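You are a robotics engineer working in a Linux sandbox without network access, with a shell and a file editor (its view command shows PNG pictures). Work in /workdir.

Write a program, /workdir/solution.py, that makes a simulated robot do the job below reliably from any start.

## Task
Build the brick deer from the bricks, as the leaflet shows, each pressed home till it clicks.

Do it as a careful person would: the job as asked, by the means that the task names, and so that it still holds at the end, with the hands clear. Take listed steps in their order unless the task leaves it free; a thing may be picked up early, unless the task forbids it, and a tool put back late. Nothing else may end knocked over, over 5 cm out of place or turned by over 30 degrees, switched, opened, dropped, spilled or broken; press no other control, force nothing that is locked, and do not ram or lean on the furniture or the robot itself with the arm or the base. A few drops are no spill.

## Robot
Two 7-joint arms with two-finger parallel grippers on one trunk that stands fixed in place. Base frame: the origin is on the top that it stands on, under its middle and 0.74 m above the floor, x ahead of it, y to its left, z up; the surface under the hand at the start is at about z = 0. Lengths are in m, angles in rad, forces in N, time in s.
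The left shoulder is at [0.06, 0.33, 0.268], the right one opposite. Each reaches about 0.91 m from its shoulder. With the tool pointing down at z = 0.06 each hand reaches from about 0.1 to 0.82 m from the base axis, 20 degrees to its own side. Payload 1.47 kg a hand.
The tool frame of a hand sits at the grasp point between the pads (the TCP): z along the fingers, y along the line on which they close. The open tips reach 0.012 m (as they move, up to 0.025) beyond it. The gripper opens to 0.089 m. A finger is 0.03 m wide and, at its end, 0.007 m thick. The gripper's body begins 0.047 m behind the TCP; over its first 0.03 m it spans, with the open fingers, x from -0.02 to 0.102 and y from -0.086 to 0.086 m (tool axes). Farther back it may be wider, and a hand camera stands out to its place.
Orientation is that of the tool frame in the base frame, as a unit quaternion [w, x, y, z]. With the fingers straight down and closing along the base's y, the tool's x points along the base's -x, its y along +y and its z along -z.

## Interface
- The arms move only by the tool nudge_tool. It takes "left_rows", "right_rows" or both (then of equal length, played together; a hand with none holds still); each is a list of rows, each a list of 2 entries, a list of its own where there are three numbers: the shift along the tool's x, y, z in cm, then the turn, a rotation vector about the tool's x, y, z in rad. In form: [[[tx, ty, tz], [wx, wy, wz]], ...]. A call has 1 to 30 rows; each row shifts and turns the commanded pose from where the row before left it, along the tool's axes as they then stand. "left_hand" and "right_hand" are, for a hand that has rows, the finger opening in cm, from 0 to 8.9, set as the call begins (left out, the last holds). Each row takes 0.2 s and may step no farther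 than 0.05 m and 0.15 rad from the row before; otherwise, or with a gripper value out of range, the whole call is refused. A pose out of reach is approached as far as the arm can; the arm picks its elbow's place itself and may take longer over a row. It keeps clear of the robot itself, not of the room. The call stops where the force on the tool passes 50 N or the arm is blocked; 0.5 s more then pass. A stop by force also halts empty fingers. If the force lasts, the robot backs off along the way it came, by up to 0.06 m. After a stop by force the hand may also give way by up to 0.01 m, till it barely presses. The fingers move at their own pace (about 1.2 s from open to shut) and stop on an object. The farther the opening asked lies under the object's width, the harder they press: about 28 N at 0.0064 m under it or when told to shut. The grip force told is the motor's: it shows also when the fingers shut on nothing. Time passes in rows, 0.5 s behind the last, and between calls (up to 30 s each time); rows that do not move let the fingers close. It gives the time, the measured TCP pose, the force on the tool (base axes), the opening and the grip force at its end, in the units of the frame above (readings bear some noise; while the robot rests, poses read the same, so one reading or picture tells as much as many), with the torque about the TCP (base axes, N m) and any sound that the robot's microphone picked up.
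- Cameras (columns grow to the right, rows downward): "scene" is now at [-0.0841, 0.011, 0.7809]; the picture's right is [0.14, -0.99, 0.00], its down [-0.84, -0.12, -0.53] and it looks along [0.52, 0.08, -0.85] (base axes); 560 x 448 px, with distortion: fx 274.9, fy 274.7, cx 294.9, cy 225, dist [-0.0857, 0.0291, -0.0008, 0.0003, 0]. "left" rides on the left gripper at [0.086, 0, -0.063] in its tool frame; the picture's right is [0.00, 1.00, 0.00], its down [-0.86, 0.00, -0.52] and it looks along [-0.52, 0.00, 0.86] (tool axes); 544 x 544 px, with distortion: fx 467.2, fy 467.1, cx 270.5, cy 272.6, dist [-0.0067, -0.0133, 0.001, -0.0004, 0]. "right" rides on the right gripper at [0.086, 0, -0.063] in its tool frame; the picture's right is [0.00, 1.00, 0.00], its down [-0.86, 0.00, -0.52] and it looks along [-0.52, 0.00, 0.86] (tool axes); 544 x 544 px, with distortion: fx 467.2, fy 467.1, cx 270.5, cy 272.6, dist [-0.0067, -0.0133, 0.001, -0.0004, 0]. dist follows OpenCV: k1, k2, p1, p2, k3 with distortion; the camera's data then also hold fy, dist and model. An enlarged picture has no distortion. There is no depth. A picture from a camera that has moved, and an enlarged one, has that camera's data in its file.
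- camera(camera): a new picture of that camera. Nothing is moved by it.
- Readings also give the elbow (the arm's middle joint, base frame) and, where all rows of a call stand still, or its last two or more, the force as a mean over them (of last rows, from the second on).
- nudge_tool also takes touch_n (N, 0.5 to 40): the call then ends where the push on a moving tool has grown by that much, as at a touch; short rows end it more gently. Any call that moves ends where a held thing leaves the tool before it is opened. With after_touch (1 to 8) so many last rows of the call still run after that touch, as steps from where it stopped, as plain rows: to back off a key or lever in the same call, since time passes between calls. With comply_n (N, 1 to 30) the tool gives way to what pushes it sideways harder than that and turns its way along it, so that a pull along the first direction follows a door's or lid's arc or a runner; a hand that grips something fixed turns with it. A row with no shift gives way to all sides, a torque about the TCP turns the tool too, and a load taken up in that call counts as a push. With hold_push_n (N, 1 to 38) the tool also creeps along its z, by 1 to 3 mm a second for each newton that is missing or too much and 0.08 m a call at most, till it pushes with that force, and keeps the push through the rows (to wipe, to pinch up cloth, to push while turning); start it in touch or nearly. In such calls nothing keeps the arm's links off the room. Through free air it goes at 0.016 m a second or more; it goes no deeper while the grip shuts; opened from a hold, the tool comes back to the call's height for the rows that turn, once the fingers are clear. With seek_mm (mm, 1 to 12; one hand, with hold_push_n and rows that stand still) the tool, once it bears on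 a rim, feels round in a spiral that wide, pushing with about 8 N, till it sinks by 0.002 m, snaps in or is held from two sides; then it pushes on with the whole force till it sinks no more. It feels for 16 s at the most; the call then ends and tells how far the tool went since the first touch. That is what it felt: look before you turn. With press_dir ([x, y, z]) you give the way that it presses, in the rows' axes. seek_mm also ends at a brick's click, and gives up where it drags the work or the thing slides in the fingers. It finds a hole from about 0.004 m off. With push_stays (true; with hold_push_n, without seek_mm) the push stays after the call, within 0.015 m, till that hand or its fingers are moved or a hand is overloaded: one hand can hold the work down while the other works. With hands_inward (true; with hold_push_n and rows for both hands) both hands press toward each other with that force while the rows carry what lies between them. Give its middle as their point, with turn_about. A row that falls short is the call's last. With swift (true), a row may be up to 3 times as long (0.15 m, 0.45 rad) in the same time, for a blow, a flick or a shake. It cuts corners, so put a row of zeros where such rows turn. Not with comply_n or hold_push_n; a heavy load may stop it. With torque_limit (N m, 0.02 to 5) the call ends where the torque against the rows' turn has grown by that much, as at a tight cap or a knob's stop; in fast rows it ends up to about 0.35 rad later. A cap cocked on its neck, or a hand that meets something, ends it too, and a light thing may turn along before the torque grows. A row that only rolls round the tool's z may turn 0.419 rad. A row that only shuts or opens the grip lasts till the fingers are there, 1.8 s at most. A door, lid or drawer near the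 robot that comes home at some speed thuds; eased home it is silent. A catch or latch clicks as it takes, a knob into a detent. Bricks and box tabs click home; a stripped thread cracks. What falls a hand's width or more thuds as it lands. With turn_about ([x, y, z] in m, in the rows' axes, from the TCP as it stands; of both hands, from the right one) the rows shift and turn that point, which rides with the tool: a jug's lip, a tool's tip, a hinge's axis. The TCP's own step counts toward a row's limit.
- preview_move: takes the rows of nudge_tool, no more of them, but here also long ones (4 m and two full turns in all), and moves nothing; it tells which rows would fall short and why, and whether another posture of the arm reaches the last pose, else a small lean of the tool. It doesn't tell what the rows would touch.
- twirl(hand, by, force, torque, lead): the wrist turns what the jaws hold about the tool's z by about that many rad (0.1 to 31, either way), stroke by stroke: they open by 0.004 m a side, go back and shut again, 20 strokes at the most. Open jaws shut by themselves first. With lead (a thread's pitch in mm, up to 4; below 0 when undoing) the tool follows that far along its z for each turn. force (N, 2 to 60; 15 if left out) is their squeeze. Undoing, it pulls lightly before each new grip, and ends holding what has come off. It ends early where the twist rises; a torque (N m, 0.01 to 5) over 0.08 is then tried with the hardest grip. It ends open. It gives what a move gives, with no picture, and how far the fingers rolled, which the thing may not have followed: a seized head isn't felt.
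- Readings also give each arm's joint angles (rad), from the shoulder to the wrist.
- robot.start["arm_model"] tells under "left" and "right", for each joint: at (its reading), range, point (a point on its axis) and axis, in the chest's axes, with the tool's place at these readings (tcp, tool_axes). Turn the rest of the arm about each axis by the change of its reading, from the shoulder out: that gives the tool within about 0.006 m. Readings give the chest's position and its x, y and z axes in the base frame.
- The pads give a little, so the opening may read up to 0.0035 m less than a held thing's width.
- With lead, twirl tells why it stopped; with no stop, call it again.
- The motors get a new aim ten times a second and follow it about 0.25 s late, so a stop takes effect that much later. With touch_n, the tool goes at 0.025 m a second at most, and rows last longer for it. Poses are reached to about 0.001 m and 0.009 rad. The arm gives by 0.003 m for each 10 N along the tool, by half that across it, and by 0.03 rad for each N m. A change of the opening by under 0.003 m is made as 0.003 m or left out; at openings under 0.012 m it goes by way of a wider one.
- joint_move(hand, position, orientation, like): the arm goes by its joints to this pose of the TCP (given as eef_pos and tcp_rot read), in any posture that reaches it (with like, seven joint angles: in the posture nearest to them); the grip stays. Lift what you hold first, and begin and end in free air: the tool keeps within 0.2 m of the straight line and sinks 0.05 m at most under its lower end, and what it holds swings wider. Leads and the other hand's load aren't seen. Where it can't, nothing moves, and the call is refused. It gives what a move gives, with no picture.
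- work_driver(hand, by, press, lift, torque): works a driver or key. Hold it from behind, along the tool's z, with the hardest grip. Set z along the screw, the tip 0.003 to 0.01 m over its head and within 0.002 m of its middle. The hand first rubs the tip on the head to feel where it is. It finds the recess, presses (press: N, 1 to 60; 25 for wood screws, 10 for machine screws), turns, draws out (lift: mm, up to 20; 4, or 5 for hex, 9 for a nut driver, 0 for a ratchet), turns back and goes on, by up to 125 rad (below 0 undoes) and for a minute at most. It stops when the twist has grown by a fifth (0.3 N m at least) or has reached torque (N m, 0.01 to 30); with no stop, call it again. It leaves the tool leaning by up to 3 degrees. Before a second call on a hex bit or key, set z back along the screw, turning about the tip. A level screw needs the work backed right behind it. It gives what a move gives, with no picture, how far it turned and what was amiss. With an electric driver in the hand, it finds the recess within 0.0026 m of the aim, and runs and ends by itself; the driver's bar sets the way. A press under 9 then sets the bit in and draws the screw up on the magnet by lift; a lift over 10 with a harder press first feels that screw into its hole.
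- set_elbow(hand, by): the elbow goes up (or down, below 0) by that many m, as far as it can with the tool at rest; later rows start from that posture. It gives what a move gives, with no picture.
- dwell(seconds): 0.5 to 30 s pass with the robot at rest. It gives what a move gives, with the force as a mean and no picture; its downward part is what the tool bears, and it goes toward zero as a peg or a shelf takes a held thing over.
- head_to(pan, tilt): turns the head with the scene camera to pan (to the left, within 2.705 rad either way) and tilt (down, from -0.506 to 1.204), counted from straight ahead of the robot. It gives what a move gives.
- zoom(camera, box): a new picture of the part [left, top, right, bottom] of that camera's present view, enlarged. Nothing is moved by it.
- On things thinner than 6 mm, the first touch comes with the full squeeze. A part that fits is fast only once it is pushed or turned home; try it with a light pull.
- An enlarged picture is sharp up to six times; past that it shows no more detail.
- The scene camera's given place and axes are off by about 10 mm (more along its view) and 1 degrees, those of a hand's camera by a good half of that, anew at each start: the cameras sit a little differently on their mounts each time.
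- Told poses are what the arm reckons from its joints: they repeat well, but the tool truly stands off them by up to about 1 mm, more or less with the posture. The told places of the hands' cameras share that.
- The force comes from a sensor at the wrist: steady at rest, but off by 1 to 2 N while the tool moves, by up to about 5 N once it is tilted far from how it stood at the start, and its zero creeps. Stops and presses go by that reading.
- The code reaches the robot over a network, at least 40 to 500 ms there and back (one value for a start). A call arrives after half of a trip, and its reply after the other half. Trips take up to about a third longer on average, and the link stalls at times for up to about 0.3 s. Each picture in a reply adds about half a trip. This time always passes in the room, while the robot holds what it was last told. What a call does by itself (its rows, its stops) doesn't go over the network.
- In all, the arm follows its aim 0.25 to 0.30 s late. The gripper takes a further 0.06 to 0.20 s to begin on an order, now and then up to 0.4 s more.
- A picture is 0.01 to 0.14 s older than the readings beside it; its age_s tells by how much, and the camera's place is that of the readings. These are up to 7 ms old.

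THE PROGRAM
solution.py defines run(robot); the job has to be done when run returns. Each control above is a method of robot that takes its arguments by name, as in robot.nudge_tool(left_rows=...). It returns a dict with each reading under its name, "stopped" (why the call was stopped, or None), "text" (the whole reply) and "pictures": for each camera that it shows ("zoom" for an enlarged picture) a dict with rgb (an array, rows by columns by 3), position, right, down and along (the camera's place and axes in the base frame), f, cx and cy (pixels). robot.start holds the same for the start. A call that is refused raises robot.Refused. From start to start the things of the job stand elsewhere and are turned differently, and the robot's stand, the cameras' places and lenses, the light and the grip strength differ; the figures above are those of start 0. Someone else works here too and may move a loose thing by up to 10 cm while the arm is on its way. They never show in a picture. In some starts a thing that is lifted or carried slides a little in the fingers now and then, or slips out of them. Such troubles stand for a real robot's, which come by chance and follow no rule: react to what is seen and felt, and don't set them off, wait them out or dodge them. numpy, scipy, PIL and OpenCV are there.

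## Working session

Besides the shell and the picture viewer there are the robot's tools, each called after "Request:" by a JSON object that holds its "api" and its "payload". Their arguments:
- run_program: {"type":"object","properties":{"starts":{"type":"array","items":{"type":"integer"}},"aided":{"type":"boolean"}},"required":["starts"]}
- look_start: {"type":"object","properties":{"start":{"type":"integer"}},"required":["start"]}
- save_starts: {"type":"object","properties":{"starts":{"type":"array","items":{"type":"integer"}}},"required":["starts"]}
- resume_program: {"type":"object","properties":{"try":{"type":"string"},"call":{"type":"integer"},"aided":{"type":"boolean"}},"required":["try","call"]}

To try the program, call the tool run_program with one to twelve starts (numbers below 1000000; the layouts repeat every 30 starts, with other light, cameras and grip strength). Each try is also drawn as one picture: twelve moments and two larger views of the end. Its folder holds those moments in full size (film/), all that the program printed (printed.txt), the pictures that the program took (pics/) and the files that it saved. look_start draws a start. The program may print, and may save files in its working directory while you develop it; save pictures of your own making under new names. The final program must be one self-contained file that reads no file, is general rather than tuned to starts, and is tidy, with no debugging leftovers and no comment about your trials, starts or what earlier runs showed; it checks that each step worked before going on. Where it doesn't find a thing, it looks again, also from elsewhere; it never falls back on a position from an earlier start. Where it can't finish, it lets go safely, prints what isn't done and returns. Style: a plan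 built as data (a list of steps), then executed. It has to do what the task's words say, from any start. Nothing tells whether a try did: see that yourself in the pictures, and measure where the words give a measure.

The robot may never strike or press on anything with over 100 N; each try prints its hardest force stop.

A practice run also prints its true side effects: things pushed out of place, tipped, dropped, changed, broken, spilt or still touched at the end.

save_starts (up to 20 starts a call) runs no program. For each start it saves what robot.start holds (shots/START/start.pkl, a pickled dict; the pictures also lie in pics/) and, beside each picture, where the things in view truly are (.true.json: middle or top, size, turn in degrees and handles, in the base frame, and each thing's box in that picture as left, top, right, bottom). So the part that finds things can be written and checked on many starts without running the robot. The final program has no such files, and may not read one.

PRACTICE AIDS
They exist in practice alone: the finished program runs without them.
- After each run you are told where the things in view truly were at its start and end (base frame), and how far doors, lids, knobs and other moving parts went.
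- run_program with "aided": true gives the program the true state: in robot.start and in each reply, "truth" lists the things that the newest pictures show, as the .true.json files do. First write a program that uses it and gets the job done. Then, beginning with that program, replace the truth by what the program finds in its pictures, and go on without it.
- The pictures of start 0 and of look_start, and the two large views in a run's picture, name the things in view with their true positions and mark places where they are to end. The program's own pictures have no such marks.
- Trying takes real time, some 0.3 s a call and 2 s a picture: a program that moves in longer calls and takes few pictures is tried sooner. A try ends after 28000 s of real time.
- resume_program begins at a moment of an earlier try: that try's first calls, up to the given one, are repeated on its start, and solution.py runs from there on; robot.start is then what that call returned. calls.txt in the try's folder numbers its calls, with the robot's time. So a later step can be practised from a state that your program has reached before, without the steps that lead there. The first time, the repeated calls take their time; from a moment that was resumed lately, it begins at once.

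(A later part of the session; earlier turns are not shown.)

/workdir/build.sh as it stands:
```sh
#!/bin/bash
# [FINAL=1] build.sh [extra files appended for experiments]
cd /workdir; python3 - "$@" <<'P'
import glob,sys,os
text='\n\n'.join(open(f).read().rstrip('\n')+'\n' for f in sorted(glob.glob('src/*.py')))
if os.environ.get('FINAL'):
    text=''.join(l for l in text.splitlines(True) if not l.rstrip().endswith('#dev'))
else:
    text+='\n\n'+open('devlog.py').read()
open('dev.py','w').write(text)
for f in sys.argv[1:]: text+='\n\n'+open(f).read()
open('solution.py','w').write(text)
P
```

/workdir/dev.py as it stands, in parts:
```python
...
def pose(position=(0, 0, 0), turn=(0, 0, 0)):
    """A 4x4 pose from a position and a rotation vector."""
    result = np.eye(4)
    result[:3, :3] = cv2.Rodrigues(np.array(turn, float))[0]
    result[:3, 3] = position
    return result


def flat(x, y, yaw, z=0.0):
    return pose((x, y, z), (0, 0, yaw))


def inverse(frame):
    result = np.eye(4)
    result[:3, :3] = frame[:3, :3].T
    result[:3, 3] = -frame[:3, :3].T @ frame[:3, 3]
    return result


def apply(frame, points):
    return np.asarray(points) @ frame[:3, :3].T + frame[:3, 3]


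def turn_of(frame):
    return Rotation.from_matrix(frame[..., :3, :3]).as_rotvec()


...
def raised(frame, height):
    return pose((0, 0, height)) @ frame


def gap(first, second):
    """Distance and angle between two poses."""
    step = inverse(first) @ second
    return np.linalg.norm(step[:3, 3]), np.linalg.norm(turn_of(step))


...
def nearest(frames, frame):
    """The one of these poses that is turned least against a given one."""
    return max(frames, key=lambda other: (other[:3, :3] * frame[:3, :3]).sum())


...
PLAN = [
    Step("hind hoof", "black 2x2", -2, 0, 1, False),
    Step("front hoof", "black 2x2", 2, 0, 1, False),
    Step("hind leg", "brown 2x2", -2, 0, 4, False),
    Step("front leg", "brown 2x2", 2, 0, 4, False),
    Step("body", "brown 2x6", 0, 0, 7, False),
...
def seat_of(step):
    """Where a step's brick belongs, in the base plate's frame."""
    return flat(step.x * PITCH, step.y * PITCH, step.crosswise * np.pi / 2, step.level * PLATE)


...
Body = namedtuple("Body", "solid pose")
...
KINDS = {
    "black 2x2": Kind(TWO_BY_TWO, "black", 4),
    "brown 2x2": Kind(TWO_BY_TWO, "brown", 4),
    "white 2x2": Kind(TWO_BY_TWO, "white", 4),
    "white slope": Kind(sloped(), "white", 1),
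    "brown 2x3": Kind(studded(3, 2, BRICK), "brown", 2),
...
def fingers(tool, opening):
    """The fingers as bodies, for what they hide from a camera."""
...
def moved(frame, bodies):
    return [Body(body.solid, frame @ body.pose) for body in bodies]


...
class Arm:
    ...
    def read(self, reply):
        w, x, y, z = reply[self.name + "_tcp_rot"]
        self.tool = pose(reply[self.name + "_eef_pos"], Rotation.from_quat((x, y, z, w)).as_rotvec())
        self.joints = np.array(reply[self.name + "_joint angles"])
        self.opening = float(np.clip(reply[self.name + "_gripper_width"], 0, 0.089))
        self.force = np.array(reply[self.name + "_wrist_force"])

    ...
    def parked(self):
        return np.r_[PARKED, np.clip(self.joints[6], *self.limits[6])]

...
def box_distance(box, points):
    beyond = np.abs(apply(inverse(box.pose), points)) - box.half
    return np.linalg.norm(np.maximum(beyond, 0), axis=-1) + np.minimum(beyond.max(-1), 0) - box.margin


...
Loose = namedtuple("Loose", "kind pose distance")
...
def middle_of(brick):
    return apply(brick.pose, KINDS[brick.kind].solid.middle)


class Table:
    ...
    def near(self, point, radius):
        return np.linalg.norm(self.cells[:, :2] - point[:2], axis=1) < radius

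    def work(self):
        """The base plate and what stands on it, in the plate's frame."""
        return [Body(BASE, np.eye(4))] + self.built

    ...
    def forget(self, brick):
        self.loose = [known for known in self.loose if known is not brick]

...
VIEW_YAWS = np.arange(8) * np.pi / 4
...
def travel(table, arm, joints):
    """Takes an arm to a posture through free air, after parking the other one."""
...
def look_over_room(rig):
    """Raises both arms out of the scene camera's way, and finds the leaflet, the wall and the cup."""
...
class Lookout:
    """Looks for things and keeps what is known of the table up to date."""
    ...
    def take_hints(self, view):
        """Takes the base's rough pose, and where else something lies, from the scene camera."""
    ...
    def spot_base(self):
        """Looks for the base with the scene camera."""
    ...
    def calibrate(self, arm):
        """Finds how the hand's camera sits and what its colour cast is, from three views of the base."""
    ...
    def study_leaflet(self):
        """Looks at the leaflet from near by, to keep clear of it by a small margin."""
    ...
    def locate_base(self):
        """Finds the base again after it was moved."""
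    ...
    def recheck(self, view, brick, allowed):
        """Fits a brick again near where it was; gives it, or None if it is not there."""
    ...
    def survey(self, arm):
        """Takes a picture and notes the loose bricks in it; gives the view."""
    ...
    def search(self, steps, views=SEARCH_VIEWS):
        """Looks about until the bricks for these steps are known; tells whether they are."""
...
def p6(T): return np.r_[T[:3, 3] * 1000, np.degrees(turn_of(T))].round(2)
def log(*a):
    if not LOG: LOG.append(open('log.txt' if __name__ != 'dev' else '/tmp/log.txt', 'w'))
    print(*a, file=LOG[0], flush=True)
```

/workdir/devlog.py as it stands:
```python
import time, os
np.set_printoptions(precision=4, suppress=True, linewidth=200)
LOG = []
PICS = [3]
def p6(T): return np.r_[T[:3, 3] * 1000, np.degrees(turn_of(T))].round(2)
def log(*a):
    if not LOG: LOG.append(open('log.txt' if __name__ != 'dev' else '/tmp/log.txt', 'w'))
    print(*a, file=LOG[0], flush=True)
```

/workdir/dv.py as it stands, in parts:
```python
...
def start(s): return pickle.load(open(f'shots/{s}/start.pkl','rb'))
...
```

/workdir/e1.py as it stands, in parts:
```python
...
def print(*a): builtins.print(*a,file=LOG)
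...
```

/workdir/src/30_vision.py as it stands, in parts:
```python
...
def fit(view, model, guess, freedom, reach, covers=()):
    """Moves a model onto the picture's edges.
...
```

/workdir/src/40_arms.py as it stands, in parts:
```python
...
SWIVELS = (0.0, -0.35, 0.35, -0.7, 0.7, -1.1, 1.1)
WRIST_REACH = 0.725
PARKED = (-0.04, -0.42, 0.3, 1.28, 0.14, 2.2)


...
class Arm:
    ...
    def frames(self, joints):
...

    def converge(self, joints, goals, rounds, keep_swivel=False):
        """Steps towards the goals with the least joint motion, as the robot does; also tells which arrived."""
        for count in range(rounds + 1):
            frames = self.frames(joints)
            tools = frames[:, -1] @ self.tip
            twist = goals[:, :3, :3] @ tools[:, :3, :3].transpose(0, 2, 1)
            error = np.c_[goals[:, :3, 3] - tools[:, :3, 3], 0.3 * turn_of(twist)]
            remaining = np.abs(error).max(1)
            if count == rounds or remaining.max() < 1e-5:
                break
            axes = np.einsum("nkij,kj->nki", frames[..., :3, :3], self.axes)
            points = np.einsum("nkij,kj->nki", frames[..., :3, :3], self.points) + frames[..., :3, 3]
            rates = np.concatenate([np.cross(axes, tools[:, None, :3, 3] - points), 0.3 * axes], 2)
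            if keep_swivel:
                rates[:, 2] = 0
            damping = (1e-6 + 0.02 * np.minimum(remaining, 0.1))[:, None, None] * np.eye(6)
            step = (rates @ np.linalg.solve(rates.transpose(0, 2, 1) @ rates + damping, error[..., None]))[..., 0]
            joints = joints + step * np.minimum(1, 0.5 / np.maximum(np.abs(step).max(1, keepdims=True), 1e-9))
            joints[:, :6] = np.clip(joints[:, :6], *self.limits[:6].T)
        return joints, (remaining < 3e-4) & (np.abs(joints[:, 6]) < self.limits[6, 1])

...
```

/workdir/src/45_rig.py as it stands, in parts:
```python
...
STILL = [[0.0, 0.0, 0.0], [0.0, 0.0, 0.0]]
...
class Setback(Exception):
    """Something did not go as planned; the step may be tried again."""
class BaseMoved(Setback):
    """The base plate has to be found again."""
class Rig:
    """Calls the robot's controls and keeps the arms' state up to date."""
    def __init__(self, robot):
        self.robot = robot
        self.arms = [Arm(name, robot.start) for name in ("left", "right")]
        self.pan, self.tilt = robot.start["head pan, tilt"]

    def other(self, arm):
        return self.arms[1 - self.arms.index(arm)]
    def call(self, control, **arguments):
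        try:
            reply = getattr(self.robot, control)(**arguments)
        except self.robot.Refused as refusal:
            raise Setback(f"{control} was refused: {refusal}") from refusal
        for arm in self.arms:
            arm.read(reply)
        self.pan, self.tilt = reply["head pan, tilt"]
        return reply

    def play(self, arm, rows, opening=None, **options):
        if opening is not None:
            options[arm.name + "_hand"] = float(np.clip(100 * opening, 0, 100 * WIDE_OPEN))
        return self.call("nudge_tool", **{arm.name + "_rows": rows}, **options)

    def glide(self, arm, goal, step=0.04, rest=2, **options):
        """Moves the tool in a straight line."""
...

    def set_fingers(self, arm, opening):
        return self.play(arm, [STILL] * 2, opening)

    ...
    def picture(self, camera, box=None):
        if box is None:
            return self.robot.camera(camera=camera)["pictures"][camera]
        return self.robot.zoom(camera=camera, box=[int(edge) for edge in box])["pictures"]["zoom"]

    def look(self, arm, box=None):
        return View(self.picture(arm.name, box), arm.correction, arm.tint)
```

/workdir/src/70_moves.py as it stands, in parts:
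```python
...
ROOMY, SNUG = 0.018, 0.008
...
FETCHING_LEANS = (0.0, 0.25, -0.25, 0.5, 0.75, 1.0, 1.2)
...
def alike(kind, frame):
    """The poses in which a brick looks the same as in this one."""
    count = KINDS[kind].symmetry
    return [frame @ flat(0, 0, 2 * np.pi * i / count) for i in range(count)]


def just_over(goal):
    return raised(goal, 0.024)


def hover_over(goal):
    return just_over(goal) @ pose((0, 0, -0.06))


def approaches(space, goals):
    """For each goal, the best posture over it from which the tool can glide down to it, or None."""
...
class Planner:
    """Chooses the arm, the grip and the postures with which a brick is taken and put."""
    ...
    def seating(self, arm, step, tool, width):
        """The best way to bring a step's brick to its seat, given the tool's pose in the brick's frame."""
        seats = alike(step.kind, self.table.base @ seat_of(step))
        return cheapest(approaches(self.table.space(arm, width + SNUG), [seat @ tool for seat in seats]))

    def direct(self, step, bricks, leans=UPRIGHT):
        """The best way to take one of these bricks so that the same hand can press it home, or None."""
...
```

```bash
cd /workdir && tail -32 runs/011_start0/log.txt | cut -c1-260; cat runs/008_start0/printed.txt | tail -12 | cut -c1-500
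```

```text
   -> [ 0.67  0.04  2.73 -0.04 -0.17 -0.03] (0.6, 0.78) [-0.78  0.48 33.09]
(0.0005, 0, 0) touch [ 0.65  0.03  2.7  -0.03 -0.17 -0.04] (0.6, 0.78) [-0.2, 0.3, 0.3] False
   deeper 0.002 [0.4389, 0.0255, 0.0426] [-0.004, -0.076, 0.997, -0.001] F [-0.5, 0.9, 4.2] w 0.0317 27.6  []
   -> [ 0.64  0.02  2.7  -0.08  0.21 -0.03] (0.6, 0.79) [-0.76  0.47 33.06]
(0, 0, 0) touch [ 0.62  0.04  2.78 -0.02 -0.33  0.  ] (0.59, 0.8) [0.2, -0.1, 0.1] False
   deeper 0.001 [0.4376, 0.0254, 0.0426] [0.0, -0.076, 0.997, -0.001] F [-0.8, 0.4, 2.8] w 0.0317 27.9  []
   deeper 0.002 [0.4378, 0.0252, 0.0426] [0.0, -0.076, 0.997, -0.001] F [-1.3, 0.7, 5.0] w 0.0317 28.0  []
   deeper 0.003 [0.4382, 0.0251, 0.0425] [0.0, -0.076, 0.997, -0.001] F [-2.1, 1.0, 6.3] w 0.0317 28.0  []
   deeper 0.004 [0.4382, 0.0251, 0.0425] [0.0, -0.076, 0.997, -0.001] F [-2.0, 1.0, 6.4] w 0.0317 27.6  []
   deeper 0.005 [0.4384, 0.0249, 0.0423] [0.001, -0.076, 0.997, -0.001] F [-1.5, 1.9, 8.7] w 0.0317 27.9  []
   deeper 0.006 [0.439, 0.0245, 0.0394] [0.001, -0.075, 0.997, -0.002] F [-3.2, 1.8, 14.0] w 0.0317 28.4  ['heard: click']
   -> [ 0.72  0.02 -0.49 -0.18 -0.34 -0.01] (0.65, 0.82) [-0.76  0.52 33.01]
[([0.471, 0.029, 0.005], 9.0), ([0.439, 0.024, 0.018], -81.0)]
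(-0.001, 0, 0) touch [ 2.22  0.18 -2.81  0.06 -0.28 -0.27] (0.13, 0.58) [0.2, -0.1, -0.1] False
   deeper 0.002 [0.435, 0.0222, 0.0574] [0.009, -0.073, 0.997, 0.002] F [0.0, -0.1, 0.0] w 0.0 20.5  []
   -> [ 3.3   0.23 -4.12  0.01 -0.13 -0.23] (0.11, 0.6) [-7.03  1.9  35.73]
(0, 0, 0.05) touch [ 1.66  0.77 -1.72 -0.2   0.16  2.8 ] (0.08, 0.65) [0.2, 0.0, 0.0] False
   deeper 0.002 [0.431, 0.0217, 0.0576] [0.007, -0.099, 0.995, 0.0] F [0.1, -0.1, 0.2] w 0.0 20.4  []
   -> [ 2.11  1.37 -2.04 -0.2   0.17  2.72] (0.14, 0.68) [-10.23   2.66  34.02]
(0, 0, 0) touch [-0.39 -1.11 -1.78 -0.18  0.32 -0.26] (0.1, 0.67) [0.1, 0.0, 0.0] False
   deeper 0.001 [0.4284, 0.0192, 0.0566] [0.01, -0.072, 0.997, 0.001] F [0.1, 0.1, 0.2] w 0.0 20.8  []
   deeper 0.002 [0.4284, 0.0192, 0.0556] [0.01, -0.073, 0.997, 0.001] F [0.4, -0.2, 0.2] w 0.0 20.9  []
   deeper 0.003 [0.4285, 0.0194, 0.0545] [0.01, -0.073, 0.997, 0.001] F [0.4, 0.0, 0.1] w 0.0 20.8  []
   deeper 0.004 [0.4286, 0.0193, 0.0541] [0.01, -0.073, 0.997, 0.0] F [0.0, -0.3, 1.5] w 0.0 20.7  []
   deeper 0.005 [0.4286, 0.0193, 0.054] [0.01, -0.073, 0.997, 0.0] F [-0.3, 0.1, 3.0] w 0.0 20.5  []
   deeper 0.006 [0.4286, 0.0193, 0.054] [0.01, -0.072, 0.997, -0.001] F [-0.7, -0.8, 4.5] w 0.0 20.6  []
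   deeper 0.007 [0.4289, 0.0191, 0.054] [0.01, -0.072, 0.997, -0.001] F [-1.7, 0.1, 7.0] w 0.0 19.8  []
   deeper 0.008 [0.429, 0.0191, 0.0541] [0.01, -0.072, 0.997, -0.001] F [-2.4, 0.8, 9.1] w 0.0 20.3  []
   deeper 0.01 [0.4303, 0.0182, 0.0535] [0.013, -0.074, 0.997, 0.001] F [-4.9, 3.0, 20.9] w 0.0 20.0  []
   deeper 0.012 [0.4302, 0.0183, 0.0533] [0.015, -0.074, 0.997, -0.002] F [-5.2, 3.4, 33.8] w 0.0 20.1  []
   -> [-0.01 -0.98 -6.07 -0.55 -0.56 -0.17] (0.09, 0.66) [-10.26   3.2   34.07]
[([0.47, 0.035, 0.005], 7.0), ([0.439, 0.031, 0.018], -83.0)]
push38 [0.4419, 0.0245, 0.0614] [0.002, -0.07, 0.998, -0.003] F [-8.4, 6.9, 37.8] w 0.0317 28.1  []
dict_keys(['stopped', 'text', 'time', 'left_eef_pos', 'left_tcp_rot', 'left_wrist_force', 'left_mean force', 'left_ft_torque', 'left_gripper_width', 'left_grip_force', 'left_joint angles', 'left_elbow', 'right_eef_pos', 'right_tcp_rot', 'right_wrist_force', 'right_mean force', 'right_ft_torque', 'right_gripper_width', 'right_grip_force', 'right_joint angles', 'right_elbow', "left joints allow a turn about the tool's z of", 'chest position', 'chest axes', 'head pan, tilt', 'truth', 'pictures'])
open [0.4421, 0.0241, 0.0613] [0.002, -0.069, 0.998, -0.003] F [-0.1, 0.0, -0.3] w 0.0497 0.0  []
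[('green base plate', [0.473, 0.027, 0.005], 8.0, 0), ('black two-by-two brick', [0.443, 0.022, 0.022], -81.0, 0), ('black two-by-two brick', [0.648, 0.003, 0.012], 15.0, 0), ('brown two-by-two brick', [0.44, 0.024, 0.046], -172.0, 0), ('brown two-by-two brick', [0.838, -0.197, 0.012], 128.0, 0), ('brown two-by-six brick', [0.212, -0.011, 0.012], 40.0, 0), ('white two-by-two sloped brick', [0.635, 0.242, 0.012], -117.0, 0), ('white two-by-two brick', [0.675, -0.059, 0.012], -5.0, 0), ('brown two
grip [0.6484, 0.0018, 0.0342] [0.003, -0.13, 0.992, 0.0] F [0.2, 0.1, 0.1] w 0.0317 27.7  []
home z 0.03891179994830507
above [0.5016, 0.0367, 0.0475] [0.001, -0.071, 0.998, -0.001] F [0.1, -0.1, -0.1] w 0.0317 27.8  []
touch [0.5018, 0.0366, 0.0447] [0.001, -0.071, 0.998, -0.001] F [-0.3, -0.1, 0.5] w 0.0317 28.3 STOP:stopped in row 7 (left hand): the force on the tool changed by as much as was asked; the commanded p []
push25 [0.5022, 0.0349, 0.0449] [0.004, -0.066, 0.998, -0.002] F [1.9, -0.9, 6.9] w 0.0317 27.5  ['the left tool went since the first touch: [-0.0007, -0.0011, 0.0001]']
dict_keys(['stopped', 'text', 'time', 'left_eef_pos', 'left_tcp_rot', 'left_wrist_force', 'left_mean force', 'left_ft_torque', 'left_gripper_width', 'left_grip_force', 'left_joint angles', 'left_elbow', 'right_eef_pos', 'right_tcp_rot', 'right_wrist_force', 'right_mean force', 'right_ft_torque', 'right_gripper_width', 'right_grip_force', 'right_joint angles', 'right_elbow', "left joints allow a turn about the tool's z of", 'the left tool went since the first touch', 'chest position', 'chest axes
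open [0.502, 0.0349, 0.0448] [0.004, -0.066, 0.998, -0.001] F [0.3, 0.0, 0.1] w 0.0497 0.1  []
[('green base plate', [0.473, 0.026, 0.005], 8.0, 0), ('black two-by-two brick', [0.444, 0.021, 0.022], -81.0, 0), ('black two-by-two brick', [0.502, 0.035, 0.022], 8.0, 0), ('brown two-by-two brick', [0.441, 0.022, 0.046], -172.0, 0), ('brown two-by-two brick', [0.838, -0.197, 0.012], 128.0, 0), ('brown two-by-six brick', [0.212, -0.011, 0.012], 40.0, 0), ('white two-by-two sloped brick', [0.635, 0.242, 0.012], -117.0, 0), ('white two-by-two brick', [0.675, -0.059, 0.012], -5.0, 0), ('brown two
```

```bash
cd /workdir && cat > src/80_builder.py <<'E'
# ---------------------------------------------------------------- building

CLOSE_UP = (100, 120, 440, 460)
GUARD = 5
SIGHTING_HEIGHT = 0.009
FIRM = (0.002, 0.002, 1e-5, 1e-5, 1e-5, 0.03)
LOOSE_IN_HAND = (0.004, 0.001, 0.004, 0.003, 0.1, 0.02)
FREE = (0.002, 0.002, 0.002, 0.01, 0.01, 0.03)  #dev


class Builder:
    """Takes bricks and presses them home."""

    def __init__(self, rig, table, lookout):
        self.rig, self.table, self.lookout = rig, table, lookout
        self.planner = Planner(rig, table)
        self.carried = None

    def creep(self, arm, goal, **options):
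        """Moves the tool in a straight line, ready to stop at a touch."""
        reply = self.rig.glide(arm, goal, step=0.02, touch_n=GUARD, **options)
        if reply["stopped"]:
            log("  creep stopped", reply["stopped"][:150], arm.force, p6(inverse(goal) @ arm.tool))  #dev
            raise Setback(f"the {arm.name} hand was stopped on its way down")

    def check_way(self, arm, space, goals):
        joints = arm.joints[None]
        for goal in goals:
            joints, room = space.glide(joints, goal[None])
            if room[0] < 0.001:
                raise Setback("the way down is not clear")

    def check_hold(self, arm):
        width = np.ptp(apply(arm.held.pose, arm.held.solid.corners)[:, 1])
        if abs(arm.opening - width) > 0.0035:
            log("  width", arm.opening, width)  #dev
            raise Setback(f"the {self.carried} is not in the {arm.name} hand")

    def take(self, take):
        """Grips a loose brick and lifts it."""
        rig, table, arm, kind = self.rig, self.table, take.arm, take.brick.kind
        log(" take", kind, arm.name, p6(take.brick.pose), take.grip.lean, round(take.grip.width, 3), round(take.approach.cost, 2))  #dev
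        rig.set_fingers(arm, take.opening)
        travel(table, arm, take.approach.joints)
        self.lookout.survey(arm)
        brick = next((brick for brick in table.loose
                      if brick.kind == kind and np.linalg.norm(middle_of(brick) - middle_of(take.brick)) < 0.012), None)
        if brick is None:
            raise Setback(f"the {kind} is not where it was")
        goal = nearest(alike(kind, brick.pose), take.brick.pose) @ take.grip.tool
        self.check_way(arm, table.space(arm, take.opening, without=brick), [just_over(goal), goal])
        self.creep(arm, just_over(goal))
        view = self.lookout.look(arm, CLOSE_UP)
        seen = self.lookout.recheck(view, brick, ~view.blocked)
        table.forget(brick)
        table.interest[table.near(middle_of(brick), 0.13 if seen is None else 0.03)] += 0.5
        if seen is None:
            raise Setback(f"the {kind} is not where it was")
        lying = nearest(alike(kind, seen.pose), take.brick.pose)
        lying = raised(lying, take.brick.pose[2, 3] - lying[2, 3])
        log("  moved by", p6(inverse(goal) @ lying @ take.grip.tool), "from survey", p6(inverse(take.brick.pose) @ lying))  #dev
        goal = lying @ take.grip.tool
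        if gap(arm.tool, just_over(goal))[0] > 0.002:
            self.creep(arm, just_over(goal))
        self.creep(arm, goal)
        rig.set_fingers(arm, 0.0)
        off = inverse(goal) @ arm.tool
        actual = take.grip.tool @ pose(off[:3, 3] * (1, 0, 1), turn_of(off) * (0, 1, 0))
        log("  gripped", arm.opening, p6(off), arm.force)  #dev
        arm.held, self.carried = Body(KINDS[kind].solid, inverse(actual)), kind
        self.check_hold(arm)
        table.interest[table.near(middle_of(brick), 0.03)] *= 0.05
        self.rise(arm, goal)
        self.check_hold(arm)

    def rise(self, arm, goal):
        self.rig.glide(arm, just_over(goal), step=0.012, rest=0)
        self.rig.glide(arm, hover_over(goal), rest=0)

    def see_held(self, arm, view):
        """The held brick's pose in the tool's frame, as the view shows it."""
        covers = fingers(arm.tool, arm.opening)
        firm = fit(view, [arm.held], arm.tool, FIRM, 0.002, covers)
        free = fit(view, [arm.held], firm.pose, LOOSE_IN_HAND, 0.002, covers)
        log("  held firm", p6(inverse(arm.tool) @ firm.pose), round(firm.support, 2), "free", p6(inverse(arm.tool) @ free.pose), round(free.support, 2))  #dev
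        if max(firm.support, free.support) < 0.3:
            raise Setback(f"the {self.carried} is not to be made out in the hand")
        best = free if free.support > firm.support + 0.1 else firm
        return inverse(arm.tool) @ best.pose @ arm.held.pose

    def see_seat(self, arm, view, step, reach=0.002):
        """Fits the bricks under a step's seat, and corrects the base's pose by them."""
        table, seat = self.table, seat_of(step)
        bodies = moved(inverse(seat), table.work())
        upper = [body for body in bodies if body.pose[2, 3] + body.solid.high[2] > -0.022]
        covers = fingers(arm.tool, arm.opening) + (moved(arm.tool, [arm.held]) if arm.held else [])
        found = fit(view, upper, table.base @ seat, FIRM, reach, covers)
        free = fit(view, upper, found.pose, FREE, 0.001, covers)  #dev
        log("  seat firm", p6(inverse(table.base @ seat) @ found.pose), round(found.support, 2), "free", p6(inverse(found.pose) @ free.pose), round(free.support, 2))  #dev
        if found.support < 0.3:
            raise BaseMoved("the work is not where it was")
        table.base = found.pose @ inverse(seat)

    def home(self, arm, step):
        """The tool's pose with the held brick in its seat."""
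        return nearest(alike(step.kind, self.table.base @ seat_of(step)), arm.tool @ arm.held.pose) @ inverse(arm.held.pose)

    def sight(self, arm, step):
        view = self.rig.look(arm, CLOSE_UP)
        arm.held = Body(arm.held.solid, self.see_held(arm, view))
        self.see_seat(arm, view, step)
        return self.home(arm, step)

    def push(self, arm, force, rows=8):
        """Presses straight down; tells whether a click was heard."""
        reply = self.rig.play(arm, [STILL] * rows, hold_push_n=force, press_dir=(-arm.tool[2, :3]).tolist())
        log("  push", force, arm.force, [line for line in reply["text"].split("\n") if "heard" in line or "stopped" in line])  #dev
        return "click" in reply["text"]

    def put(self, arm, step):
        """Carries the held brick to its seat and presses it home."""
        rig, table = self.rig, self.table
        width = arm.opening
        way = self.planner.seating(arm, step, inverse(arm.held.pose), width)
        if way is None:
            raise Setback(f"the {step.name} cannot be reached with this grip")
        travel(table, arm, way.joints)
        self.check_hold(arm)
        view = self.lookout.survey(arm)
        self.see_seat(arm, view, step, 0.005)
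        for attempt in range(3):
            home = self.home(arm, step)
            for _ in range(3):
                self.creep(arm, raised(home, SIGHTING_HEIGHT))
                before, home = home, self.sight(arm, step)
                if gap(before, home)[0] < 0.002 and gap(before, home)[1] < 0.03:
                    break
            for height in (0.007, 0.0055):
                rig.glide(arm, raised(home, height))
                log("  at", p6(inverse(home) @ arm.tool), arm.force)  #dev
            clicked = False
            for force in (6, 14, 22):
                clicked = self.push(arm, force)
                log("   at", p6(inverse(home) @ arm.tool))  #dev
                if clicked:
                    break
            if clicked:
                break
        else:
            raise Setback(f"the {step.name} does not click")
        rig.play(arm, [STILL] * 2)  #dev
        log("   rest", p6(inverse(home) @ arm.tool), arm.force)  #dev
        keep = arm.held, table.base  #dev
        log("  BIAS", step.kind, p6(inverse(self.sight(arm, step)) @ arm.tool))  #dev
        arm.held, table.base = keep  #dev
        rig.set_fingers(arm, width + SNUG)
        log("   open", p6(inverse(home) @ arm.tool), arm.force)  #dev
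        arm.held = None
        table.built.append(Body(KINDS[step.kind].solid, seat_of(step)))
        self.rise(arm, home)

    def lay_down(self, arm, way):
        """Sets the held brick down on the table."""
        rig, table = self.rig, self.table
        travel(table, arm, way.joints)
        self.check_hold(arm)
        self.lookout.survey(arm)
        self.check_way(arm, table.space(arm, arm.opening + ROOMY, arm.held), [just_over(way.goal), raised(way.goal, 0.002)])
        self.creep(arm, raised(way.goal, 0.004))
        rig.glide(arm, raised(way.goal, -0.0005), touch_n=2)
        brick = Loose(self.carried, way.goal @ arm.held.pose, 0.25)
        rig.set_fingers(arm, arm.opening + ROOMY)
        arm.held = None
        table.loose.append(brick)
        self.rise(arm, way.goal)

    def build(self, step):
        """Does one step of the plan; a brick that no hand can take straight to its seat is first laid elsewhere."""
        table = self.table
        for _ in range(3):
            if not self.lookout.search([step]):
                raise Setback(f"no {step.kind} is to be found")
            bricks = [brick for brick in table.loose if brick.kind == step.kind]
            take = self.planner.direct(step, bricks)
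            if take is not None:
                self.take(take)
                return self.put(take.arm, step)
            take, way = self.planner.relay(step, bricks)
            self.take(take)
            self.lay_down(take.arm, way)
        raise Setback(f"the {step.kind} cannot be brought within reach")

    def recover(self):
        """Lifts the hands out of tight places and lets go of what is not held properly."""
        for arm in self.rig.arms:
            if arm.held is not None:
                raise RuntimeError("holding")  #dev
            if arm.tool[2, 3] < 0.09:
                self.rig.glide(arm, raised(arm.tool, 0.06))


def run(robot):
    rig = Rig(robot)
    table, view = look_over_room(rig)
    lookout = Lookout(rig, table)
    if not lookout.take_hints(view):
        lookout.spot_base()
    for arm in rig.arms:
        lookout.calibrate(arm)
    lookout.study_leaflet()
    lookout.search(PLAN)
    builder = Builder(rig, table, lookout)
    for step in PLAN:
        for _ in range(4):
            log("STEP", step.name, "call", rig.calls)  #dev
            try:
                builder.build(step)
                break
            except Setback as setback:
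                log("SETBACK", setback)  #dev
                builder.recover()
                if isinstance(setback, BaseMoved):
                    lookout.locate_base()
        else:
            print("not done:", step.name)
            return
    for arm in rig.arms:
        travel(table, arm, arm.parked())
E
cat >> src/70_moves.py <<'E'

    def spots(self, without):
        """Free places on the table, those first that are handy for both arms."""
        table = self.table
        cells = table.cells[::3]
        free = np.min([box_distance(box, cells + (0, 0, 0.01)) for box in table.space(self.rig.arms[0], 0, without=without).boxes], 0)
        beside = np.linalg.norm(cells - table.base[:3, 3], axis=1)
        reaches = np.array([np.linalg.norm((cells - arm.shoulder)[:, :2], axis=1) for arm in self.rig.arms])
        costs = np.abs(reaches - 0.48).max(0) + 3 * np.maximum(0.08 - free, 0) + 2 * np.maximum(0.2 - beside, 0)
        chosen = []
        for i in np.argsort(costs):
            if free[i] > 0.035 and all(np.linalg.norm(cells[i] - other) > 0.06 for other in chosen) and len(chosen) < 10:
                chosen.append(cells[i])
        return chosen

    def laying(self, arm, step, tool, width, without=None):
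        """A way to lay a held brick where a hand can take it straight to its seat, or None."""
        table = self.table
        space = table.space(arm, width + ROOMY, Body(KINDS[step.kind].solid, inverse(tool)), without=without)
        for x, y, _ in self.spots(without):
            ways = approaches(space, [flat(x, y, yaw) @ tool for yaw in VIEW_YAWS])
            for way in sorted(filter(None, ways), key=lambda way: way.cost)[:3]:
                if self.direct(step, [Loose(step.kind, way.goal @ inverse(tool), 0.0)]) is not None:
                    return way
        return None

    def relay(self, step, bricks):
        """How to take one of these bricks and where to lay it for a better grip."""
        takes = [take for brick in bricks for take in self.takes(brick, FETCHING_LEANS)]
        for take in sorted(takes, key=lambda take: take.approach.cost)[:6]:
            way = self.laying(take.arm, step, take.grip.tool, take.grip.width, take.brick)
            if way is not None:
                return take, way
        raise Setback(f"no hand can reach the {step.kind}")
E
python3 - <<'P'
s=open('src/45_rig.py').read()
s=s.replace('''        self.pan, self.tilt = robot.start["head pan, tilt"]
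''','''        self.pan, self.tilt = robot.start["head pan, tilt"]
        self.calls = 0  #dev
''',1).replace('''        for arm in self.arms:
            arm.read(reply)
''','''        self.calls += 1  #dev
        for arm in self.arms:
            arm.read(reply)
''').replace('''        if box is None:
            return''','''        self.calls += 1  #dev
        if box is None:
            return''')
open('src/45_rig.py','w').write(s)
P
./build.sh; cat /tmp/t5.out
```

```text
(no output)
```

Request:
{"api": "run_program", "payload": {"starts": [0]}}

```text
start 0: the program crashed; ended at 122 s after 66 calls; force stops 0; side effects: buck is still touched; picture: runs/019_start0/film.png
truly, at the start (base frame, m): green base plate middle [0.468, 0.031, 0.005], turned 8.0 degrees; black two-by-two brick middle [0.276, 0.102, 0.012], turned -90.0 degrees; black two-by-two brick middle [0.648, 0.003, 0.012], turned 15.0 degrees; brown two-by-two brick middle [0.197, 0.099, 0.012], turned -179.0 degrees; brown two-by-two brick middle [0.838, -0.197, 0.012], turned 128.0 degrees; brown two-by-six brick middle [0.212, -0.011, 0.012], turned 40.0 degrees; white two-by-two sloped brick middle [0.635, 0.242, 0.012], turned -117.0 degrees; white two-by-two brick middle [0.675, -0.059, 0.012], turned -5.0 degrees; brown two-by-two brick middle [0.614, -0.115, 0.012], turned -20.0 degrees; brown two-by-three brick middle [0.757, -0.084, 0.012], turned -57.0 degrees; brown two-by-four building plate middle [0.5, -0.116, 0.005], turned -19.0 degrees; beige one-by-two brick middle [0.735, -0.012, 0.012], turned -51.0 degrees; beige one-by-two brick middle [0.455, 0.172, 0.012], turned 44.0 degrees; beige one-by-four building plate middle [0.403, -0.161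, 0.005], turned 116.0 degrees; beige one-by-four building plate middle [0.743, 0.126, 0.005], turned -24.0 degrees; leaflet middle [0.434, -0.35, 0.133], turned 178.0 degrees
truly, at the end (base frame, m): green base plate middle [0.471, 0.033, 0.005], turned 8.0 degrees; black two-by-two brick middle [0.439, 0.028, 0.018], turned -81.0 degrees; black two-by-two brick middle [0.648, 0.003, 0.012], turned 15.0 degrees; brown two-by-two brick middle [0.197, 0.099, 0.012], turned -179.0 degrees; brown two-by-six brick middle [0.212, -0.011, 0.012], turned 40.0 degrees; white two-by-two sloped brick middle [0.635, 0.242, 0.012], turned -117.0 degrees; white two-by-two brick middle [0.675, -0.059, 0.012], turned -5.0 degrees; brown two-by-two brick middle [0.614, -0.115, 0.012], turned -20.0 degrees; brown two-by-four building plate middle [0.5, -0.116, 0.005], turned -19.0 degrees; beige one-by-two brick middle [0.455, 0.172, 0.012], turned 44.0 degrees; beige one-by-four building plate middle [0.403, -0.161, 0.005], turned 116.0 degrees; beige one-by-four building plate middle [0.743, 0.126, 0.005], turned -24.0 degrees; leaflet middle [0.434, -0.35, 0.133], turned 178.0 degrees
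Traceback (most recent call last):
  File "solution.py", line 1754, in run
    builder.build(step)
    ~~~~~~~~~~~~~^^^^^^
  File "solution.py", line 1724, in build
    return self.put(take.arm, step)
           ~~~~~~~~^^^^^^^^^^^^^^^^
  File "solution.py", line 1691, in put
    log("  BIAS", step.kind, p6(inverse(self.sight(arm, step)) @ arm.tool))  #dev
                                        ~~~~~~~~~~^^^^^^^^^^^
  File "solution.py", line 1648, in sight
    self.see_seat(arm, view, step)
    ~~~~~~~~~~~~~^^^^^^^^^^^^^^^^^
  File "solution.py", line 1638, in see_seat
    raise BaseMoved("the work is not where it was")
<run_path>.BaseMoved: the work is not where it was

During handling of the above exception, another exception occurred:

Traceback (most recent call last):
  File "solution.py", line 1758, in run
    builder.recover()
    ~~~~~~~~~~~~~~~^^
  File "solution.py", line 1734, in recover
    raise RuntimeError("holding")  #dev
    ^^^^^^^^^^^^^^^^^^^^^^^^^^^^^
RuntimeError: holding
```

```bash
cd /workdir && cat runs/019_start0/log.txt; cat /tmp/t5.out
```

```text
leaflet [ 453.6  -352.04    0.     -0.     -0.    -90.23] 1.115591092493955
  travel left 1 0.11 [0.05 0.05]
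  base fit [462.88  29.37  -0.35   0.24  -0.06   7.63] 0.78 0.0
  travel left 1 0.03 [0.05 0.05]
  base fit [470.66  26.32  -0.55  -0.43   0.01   7.69] 0.74 0.0
  travel left 1 0.19 [0.05 0.05]
  base fit [467.32  34.46  -0.43  -0.07  -0.29   7.65] 0.82 0.0
calibrated left [-4.45  1.55 -0.4   0.27 -0.04 -0.19] [467.41  29.71   0.     0.     0.     7.81] 1.0 [1.036 0.982 0.982]
  travel left 1 0.06 [0.05 0.05]
  travel right 1 0.12 [0.0367 0.0404]
  base fit [474.88  28.64  -1.67   0.11  -0.13   7.79] 0.78 0.0
  travel right 1 0.01 [0.05 0.05]
  base fit [461.76  30.08   1.31  -0.33  -0.19   7.96] 0.75 0.0
  travel right 1 0.06 [0.05 0.05]
  base fit [472.48  38.18   1.72  -0.02   0.3    7.91] 0.83 0.0
calibrated right [-5.64 -5.09 -0.5  -0.26 -0.11  0.12] [468.75  32.01   0.     0.     0.     7.76] 0.8 [1.0173 0.9965 0.9862]
  travel right 1 0.01 [0.0268 0.0288]
leaflet [ 431.85 -351.91    0.     -0.     -0.    -93.84] 0.44968764680223827
  travel right 1 0.0 [0.0362 0.0362]
  travel left 1 0.0 [0.05 0.05]
  survey left 8 1 known 8 green 0.0
  travel left 1 0.01 [0.05 0.05]
  travel right 1 0.01 [0.0385 0.0398]
  survey right 4 2 known 12 green 0.0
  travel right 1 0.01 [0.05 0.05]
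  survey right 7 4 known 13 green 0.0
  travel right 1 0.04 [0.0325 0.0362]
  travel left 1 0.04 [0.05 0.05]
  survey left 2 4 known 13 green 0.0
  travel left 1 0.04 [0.05 0.05]
  survey left 7 3 known 14 green 0.0
STEP hind hoof call 44
 take black 2x2 right [276.24 101.48  -0.01   0.     0.    89.82] 0.0 0.032 0.0
  travel left 1 0.01 [0.05 0.05]
  travel right 1 0.07 [0.05 0.05]
  survey right 2 2 known 14 green 0.0
  moved by [-0.19 -0.13 -0.1  -0.01 -0.01 -0.06] from survey [ 2.37 -0.49  0.    0.01  0.01 -0.15]
  gripped 0.0317 [-0.25 -0.24 -0.13  0.36  0.13 -0.11] [-0.1 -0.1  0.4]
  travel right 1 0.06 [0.05 0.05]
  survey right 0 1 known 13 green 0.0
  seat firm [-0.26 -0.36 -0.   -0.   -0.   -0.  ] 0.89 free [-0.03 -0.01 -0.17 -0.36 -0.15  0.04] 0.91
  held firm [-0.3  -1.19  0.   -0.   -0.    0.72] 0.55 free [-0.24 -1.23  0.03  0.01 -0.64  0.85] 0.59
  seat firm [-0.09  0.19 -0.   -0.   -0.    0.05] 0.78 free [-0.07 -0.01 -0.17 -0.25 -0.07  0.04] 0.84
  at [-0.14  0.09 -7.59  0.14 -0.46  0.03] [-0.2 -0.1  0.3]
  at [-0.24  0.08 -5.19 -0.36  0.07  0.03] [-0.2  0.3 -0.3]
  push 6 [-1.1 -0.5  5.5] []
   at [ 0.69 -0.8  -2.99 -0.25  0.2   0.03]
  push 14 [-3.3 -3.2 14.5] ['heard: click']
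   at [ 2.15 -1.79 -0.38 -0.14  0.21 -0.08]
   rest [ 2.15 -1.79 -0.38 -0.14  0.21 -0.08] [-3.2 -3.1 14.5]
  held firm [ 0.8  -0.03  0.   -0.   -0.    0.62] 0.49 free [ 0.36  0.11  0.62  0.01 -0.64  0.3 ] 0.62
  seat firm [1.26 0.97 0.   0.   0.   0.33] 0.28 free [ 0.06 -0.04  0.03  0.13  0.02  0.02] 0.29
SETBACK the work is not where it was
MISSED runs/016_start58/pics/036_right.png brown 2x2 918
MISSED runs/016_start58/pics/049_right.png beige 1x2 1969
support runs/017_start1/pics/012_left.png 0.4357350560591545
MISSED runs/017_start1/pics/010_left.png beige 1x2 1474
MISSED runs/017_start1/pics/025_left.png black 2x2 2423
MISSED runs/017_start1/pics/029_left.png brown 2x2 3028
MISSED runs/017_start1/pics/044_right.png brown 2x3 1050
WRONG start1/pics/056_right.png white 2x2 as white slope [-2.11 -3.97 90.69] 0.58
support runs/017_start11/pics/009_left.png 0.43270326556962707
MISSED runs/017_start25/pics/015_left.png beige 1x2 846
MISSED runs/017_start39/pics/051_right.png beige 1x4 plate 2199
WRONG start51/pics/009_left.png beige 1x4 plate as beige 1x2 [-15.17  -6.89 179.97] 0.5
MISSED runs/017_start51/pics/015_left.png brown 2x2 918
WRONG start8/pics/012_left.png brown 2x2 as black 2x2 [ 42.08 138.44  -1.88] 0.58
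WRONG start8/pics/014_left.png brown 2x2 as black 2x2 [ 41.7  139.02  -1.3 ] 0.58
MISSED runs/017_start8/pics/016_left.png black 2x2 2579
MISSED runs/017_start8/pics/032_right.png brown 2x4 plate 949
4 321 time 0.2359611163462015
black 2x2 40 [0.5  0.58 0.67] [0.0024 0.0128] 1.8
brown 2x2 61 [0.48 0.56 0.7 ] [0.0029 0.0121] 2.2
white 2x2 17 [0.43 0.51 0.67] [0.0034 0.0093] 1.5
white slope 19 [0.5  0.56 0.68] [0.0042 0.0115] 0.8
brown 2x3 17 [0.43 0.47 0.66] [0.0053 0.0117] 1.3
brown 2x6 23 [0.5  0.52 0.69] [0.0021 0.0107] 1.7
brown 2x4 plate 37 [0.46 0.49 0.67] [0.0025 0.0161] 0.8
beige 1x2 48 [0.51 0.6  0.7 ] [0.0029 0.0102] 1.7
beige 1x4 plate 59 [0.53 0.57 0.74] [0.0026 0.0126] 1.1
```

```bash
cd /workdir
python3 - <<'P'
s=open('src/40_arms.py').read()
old=s[s.index('            axes = np.einsum("nkij,kj->nki", frames[..., :3, :3], self.axes)\n'):s.index("            if keep_swivel:")]
s=s.replace(old,"            rates = self.rates(frames) * (1, 1, 1, 0.3, 0.3, 0.3)\n")
s=s.replace('''    def converge(self''','''    def rates(self, frames):
        """How the tool shifts and turns with each joint."""
        axes = np.einsum("nkij,kj->nki", frames[..., :3, :3], self.axes)
        points = np.einsum("nkij,kj->nki", frames[..., :3, :3], self.points) + frames[..., :3, 3]
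        return np.concatenate([np.cross(axes, (frames[:, -1:] @ self.tip)[..., :3, 3] - points), axes], 2)

    def give(self, force):
        """The shift and turn by which the tool gives way to a force."""
        rates = self.rates(self.frames(self.joints[None]))[0]
        return (rates[:, :3] @ force / JOINT_STIFFNESS) @ rates

    def converge(self''').replace("WRIST_REACH = 0.725\n","WRIST_REACH = 0.725\nJOINT_STIFFNESS = np.array((1500, 1500, 1000, 1000, 1000, 800, 800))\n")
open('src/40_arms.py','w').write(s)
s=open('src/45_rig.py').read()
s=s.replace('''    def set_fingers(''','''    def bear(self, arm, spot, change):
        """Changes the force on the tool while it stays over a spot; the arm would else give way sideways."""
        give = arm.give(change)
        goal = pose(turn=-give[3:]) @ spot
        goal[:3, 3] = (spot[0, 3], spot[1, 3], arm.tool[2, 3]) - give[:3]
        return self.glide(arm, goal, step=0.0008)

    def set_fingers(''')
open('src/45_rig.py','w').write(s)
s=open('src/80_builder.py').read()
old=s[s.index("    def push(self"):s.index("    def put(self")]
s=s.replace(old,'''    def press(self, arm, goal, most):
        """Presses straight down, harder and harder, and eases off again; tells whether a click was heard."""
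        rig, zero = self.rig, arm.force
        reply = rig.play(arm, [STILL] * 6, hold_push_n=3, press_dir=(-arm.tool[2, :3]).tolist())
        spot = goal.copy()
        spot[:3, 3] = arm.tool[:3, 3]
        for _ in range(16):
            load = arm.force - zero
            log("   press", load, p6(inverse(goal) @ arm.tool), [line for line in reply["text"].split("\\n") if "heard" in line or "stopped" in line])  #dev
            if "click" in reply["text"] or load[2] > most - 1 or arm.tool[2, 3] < goal[2, 3] - 0.002:
                break
            reply = rig.bear(arm, spot, (-load[0], -load[1], min(4, most - load[2])))
        for _ in range(2):
            rig.bear(arm, arm.tool, zero - arm.force)
            log("   ease", arm.force - zero, p6(inverse(goal) @ arm.tool))  #dev
            if np.linalg.norm(arm.force - zero) < 1.5:
                break
        return "click" in reply["text"]

''')
old=s[s.index("            clicked = False\n"):s.index('''        else:
            raise Setback(f"the {step.name} does not click")''')]
s=s.replace(old,'''            if self.press(arm, home, 24):
                break
''')
s=s.replace('''        rig.play(arm, [STILL] * 2)  #dev
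        log("   rest", p6(inverse(home) @ arm.tool), arm.force)  #dev
''','''        table.base = pose((arm.tool - home)[:3, 3] * (1, 1, 0)) @ table.base
''').replace("        self.rise(arm, home)","        self.rise(arm, arm.tool)")
open('src/80_builder.py','w').write(s)
P
./build.sh
```

```text
(no output)
```

Request:
{"api": "run_program", "payload": {"starts": [0]}}

```text
start 0: the program crashed; ended at 389 s after 202 calls; force stops 0; side effects: buck is still touched; picture: runs/020_start0/film.png
truly, at the start (base frame, m): green base plate middle [0.468, 0.031, 0.005], turned 8.0 degrees; black two-by-two brick middle [0.276, 0.102, 0.012], turned -90.0 degrees; black two-by-two brick middle [0.648, 0.003, 0.012], turned 15.0 degrees; brown two-by-two brick middle [0.197, 0.099, 0.012], turned -179.0 degrees; brown two-by-two brick middle [0.838, -0.197, 0.012], turned 128.0 degrees; brown two-by-six brick middle [0.212, -0.011, 0.012], turned 40.0 degrees; white two-by-two sloped brick middle [0.635, 0.242, 0.012], turned -117.0 degrees; white two-by-two brick middle [0.675, -0.059, 0.012], turned -5.0 degrees; brown two-by-two brick middle [0.614, -0.115, 0.012], turned -20.0 degrees; brown two-by-three brick middle [0.757, -0.084, 0.012], turned -57.0 degrees; brown two-by-four building plate middle [0.5, -0.116, 0.005], turned -19.0 degrees; beige one-by-two brick middle [0.735, -0.012, 0.012], turned -51.0 degrees; beige one-by-two brick middle [0.455, 0.172, 0.012], turned 44.0 degrees; beige one-by-four building plate middle [0.403, -0.161, 0.005], turned 116.0 degrees; beige one-by-four building plate middle [0.743, 0.126, 0.005], turned -24.0 degrees; leaflet middle [0.434, -0.35, 0.133], turned 178.0 degrees
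truly, at the end (base frame, m): green base plate middle [0.472, 0.033, 0.005], turned 8.0 degrees; black two-by-two brick middle [0.44, 0.029, 0.018], turned -172.0 degrees; black two-by-two brick middle [0.503, 0.038, 0.018], turned -82.0 degrees; brown two-by-two brick middle [0.838, -0.197, 0.012], turned 128.0 degrees; brown two-by-six brick middle [0.475, 0.033, 0.065], turned 8.0 degrees; white two-by-two sloped brick middle [0.635, 0.242, 0.012], turned -117.0 degrees; white two-by-two brick middle [0.675, -0.059, 0.012], turned -5.0 degrees; brown two-by-two brick middle [0.44, 0.029, 0.037], turned -82.0 degrees; brown two-by-three brick middle [0.757, -0.084, 0.012], turned -57.0 degrees; brown two-by-four building plate middle [0.5, -0.116, 0.005], turned -19.0 degrees; beige one-by-two brick middle [0.735, -0.012, 0.012], turned -51.0 degrees; beige one-by-two brick middle [0.455, 0.172, 0.012], turned 44.0 degrees; beige one-by-four building plate middle [0.403, -0.161, 0.005], turned 116.0 degrees; beige one-by-four building plate middle [0.743, 0.126, 0.005], turned -24.0 degrees; leaflet middle [0.434, -0.35, 0.133], turned 178.0 degrees
Traceback (most recent call last):
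  File "solution.py", line 1777, in run
    builder.build(step)
    ~~~~~~~~~~~~~^^^^^^
  File "solution.py", line 1747, in build
    return self.put(take.arm, step)
           ~~~~~~~~^^^^^^^^^^^^^^^^
  File "solution.py", line 1702, in put
    before, home = home, self.sight(arm, step)
                         ~~~~~~~~~~^^^^^^^^^^^
  File "solution.py", line 1665, in sight
    self.see_seat(arm, view, step)
    ~~~~~~~~~~~~~^^^^^^^^^^^^^^^^^
  File "solution.py", line 1655, in see_seat
    raise BaseMoved("the work is not where it was")
<run_path>.BaseMoved: the work is not where it was

During handling of the above exception, another exception occurred:

Traceback (most recent call last):
  File "solution.py", line 1781, in run
    builder.recover()
    ~~~~~~~~~~~~~~~^^
  File "solution.py", line 1757, in recover
    raise RuntimeError("holding")  #dev
    ^^^^^^^^^^^^^^^^^^^^^^^^^^^^^
RuntimeError: holding
```

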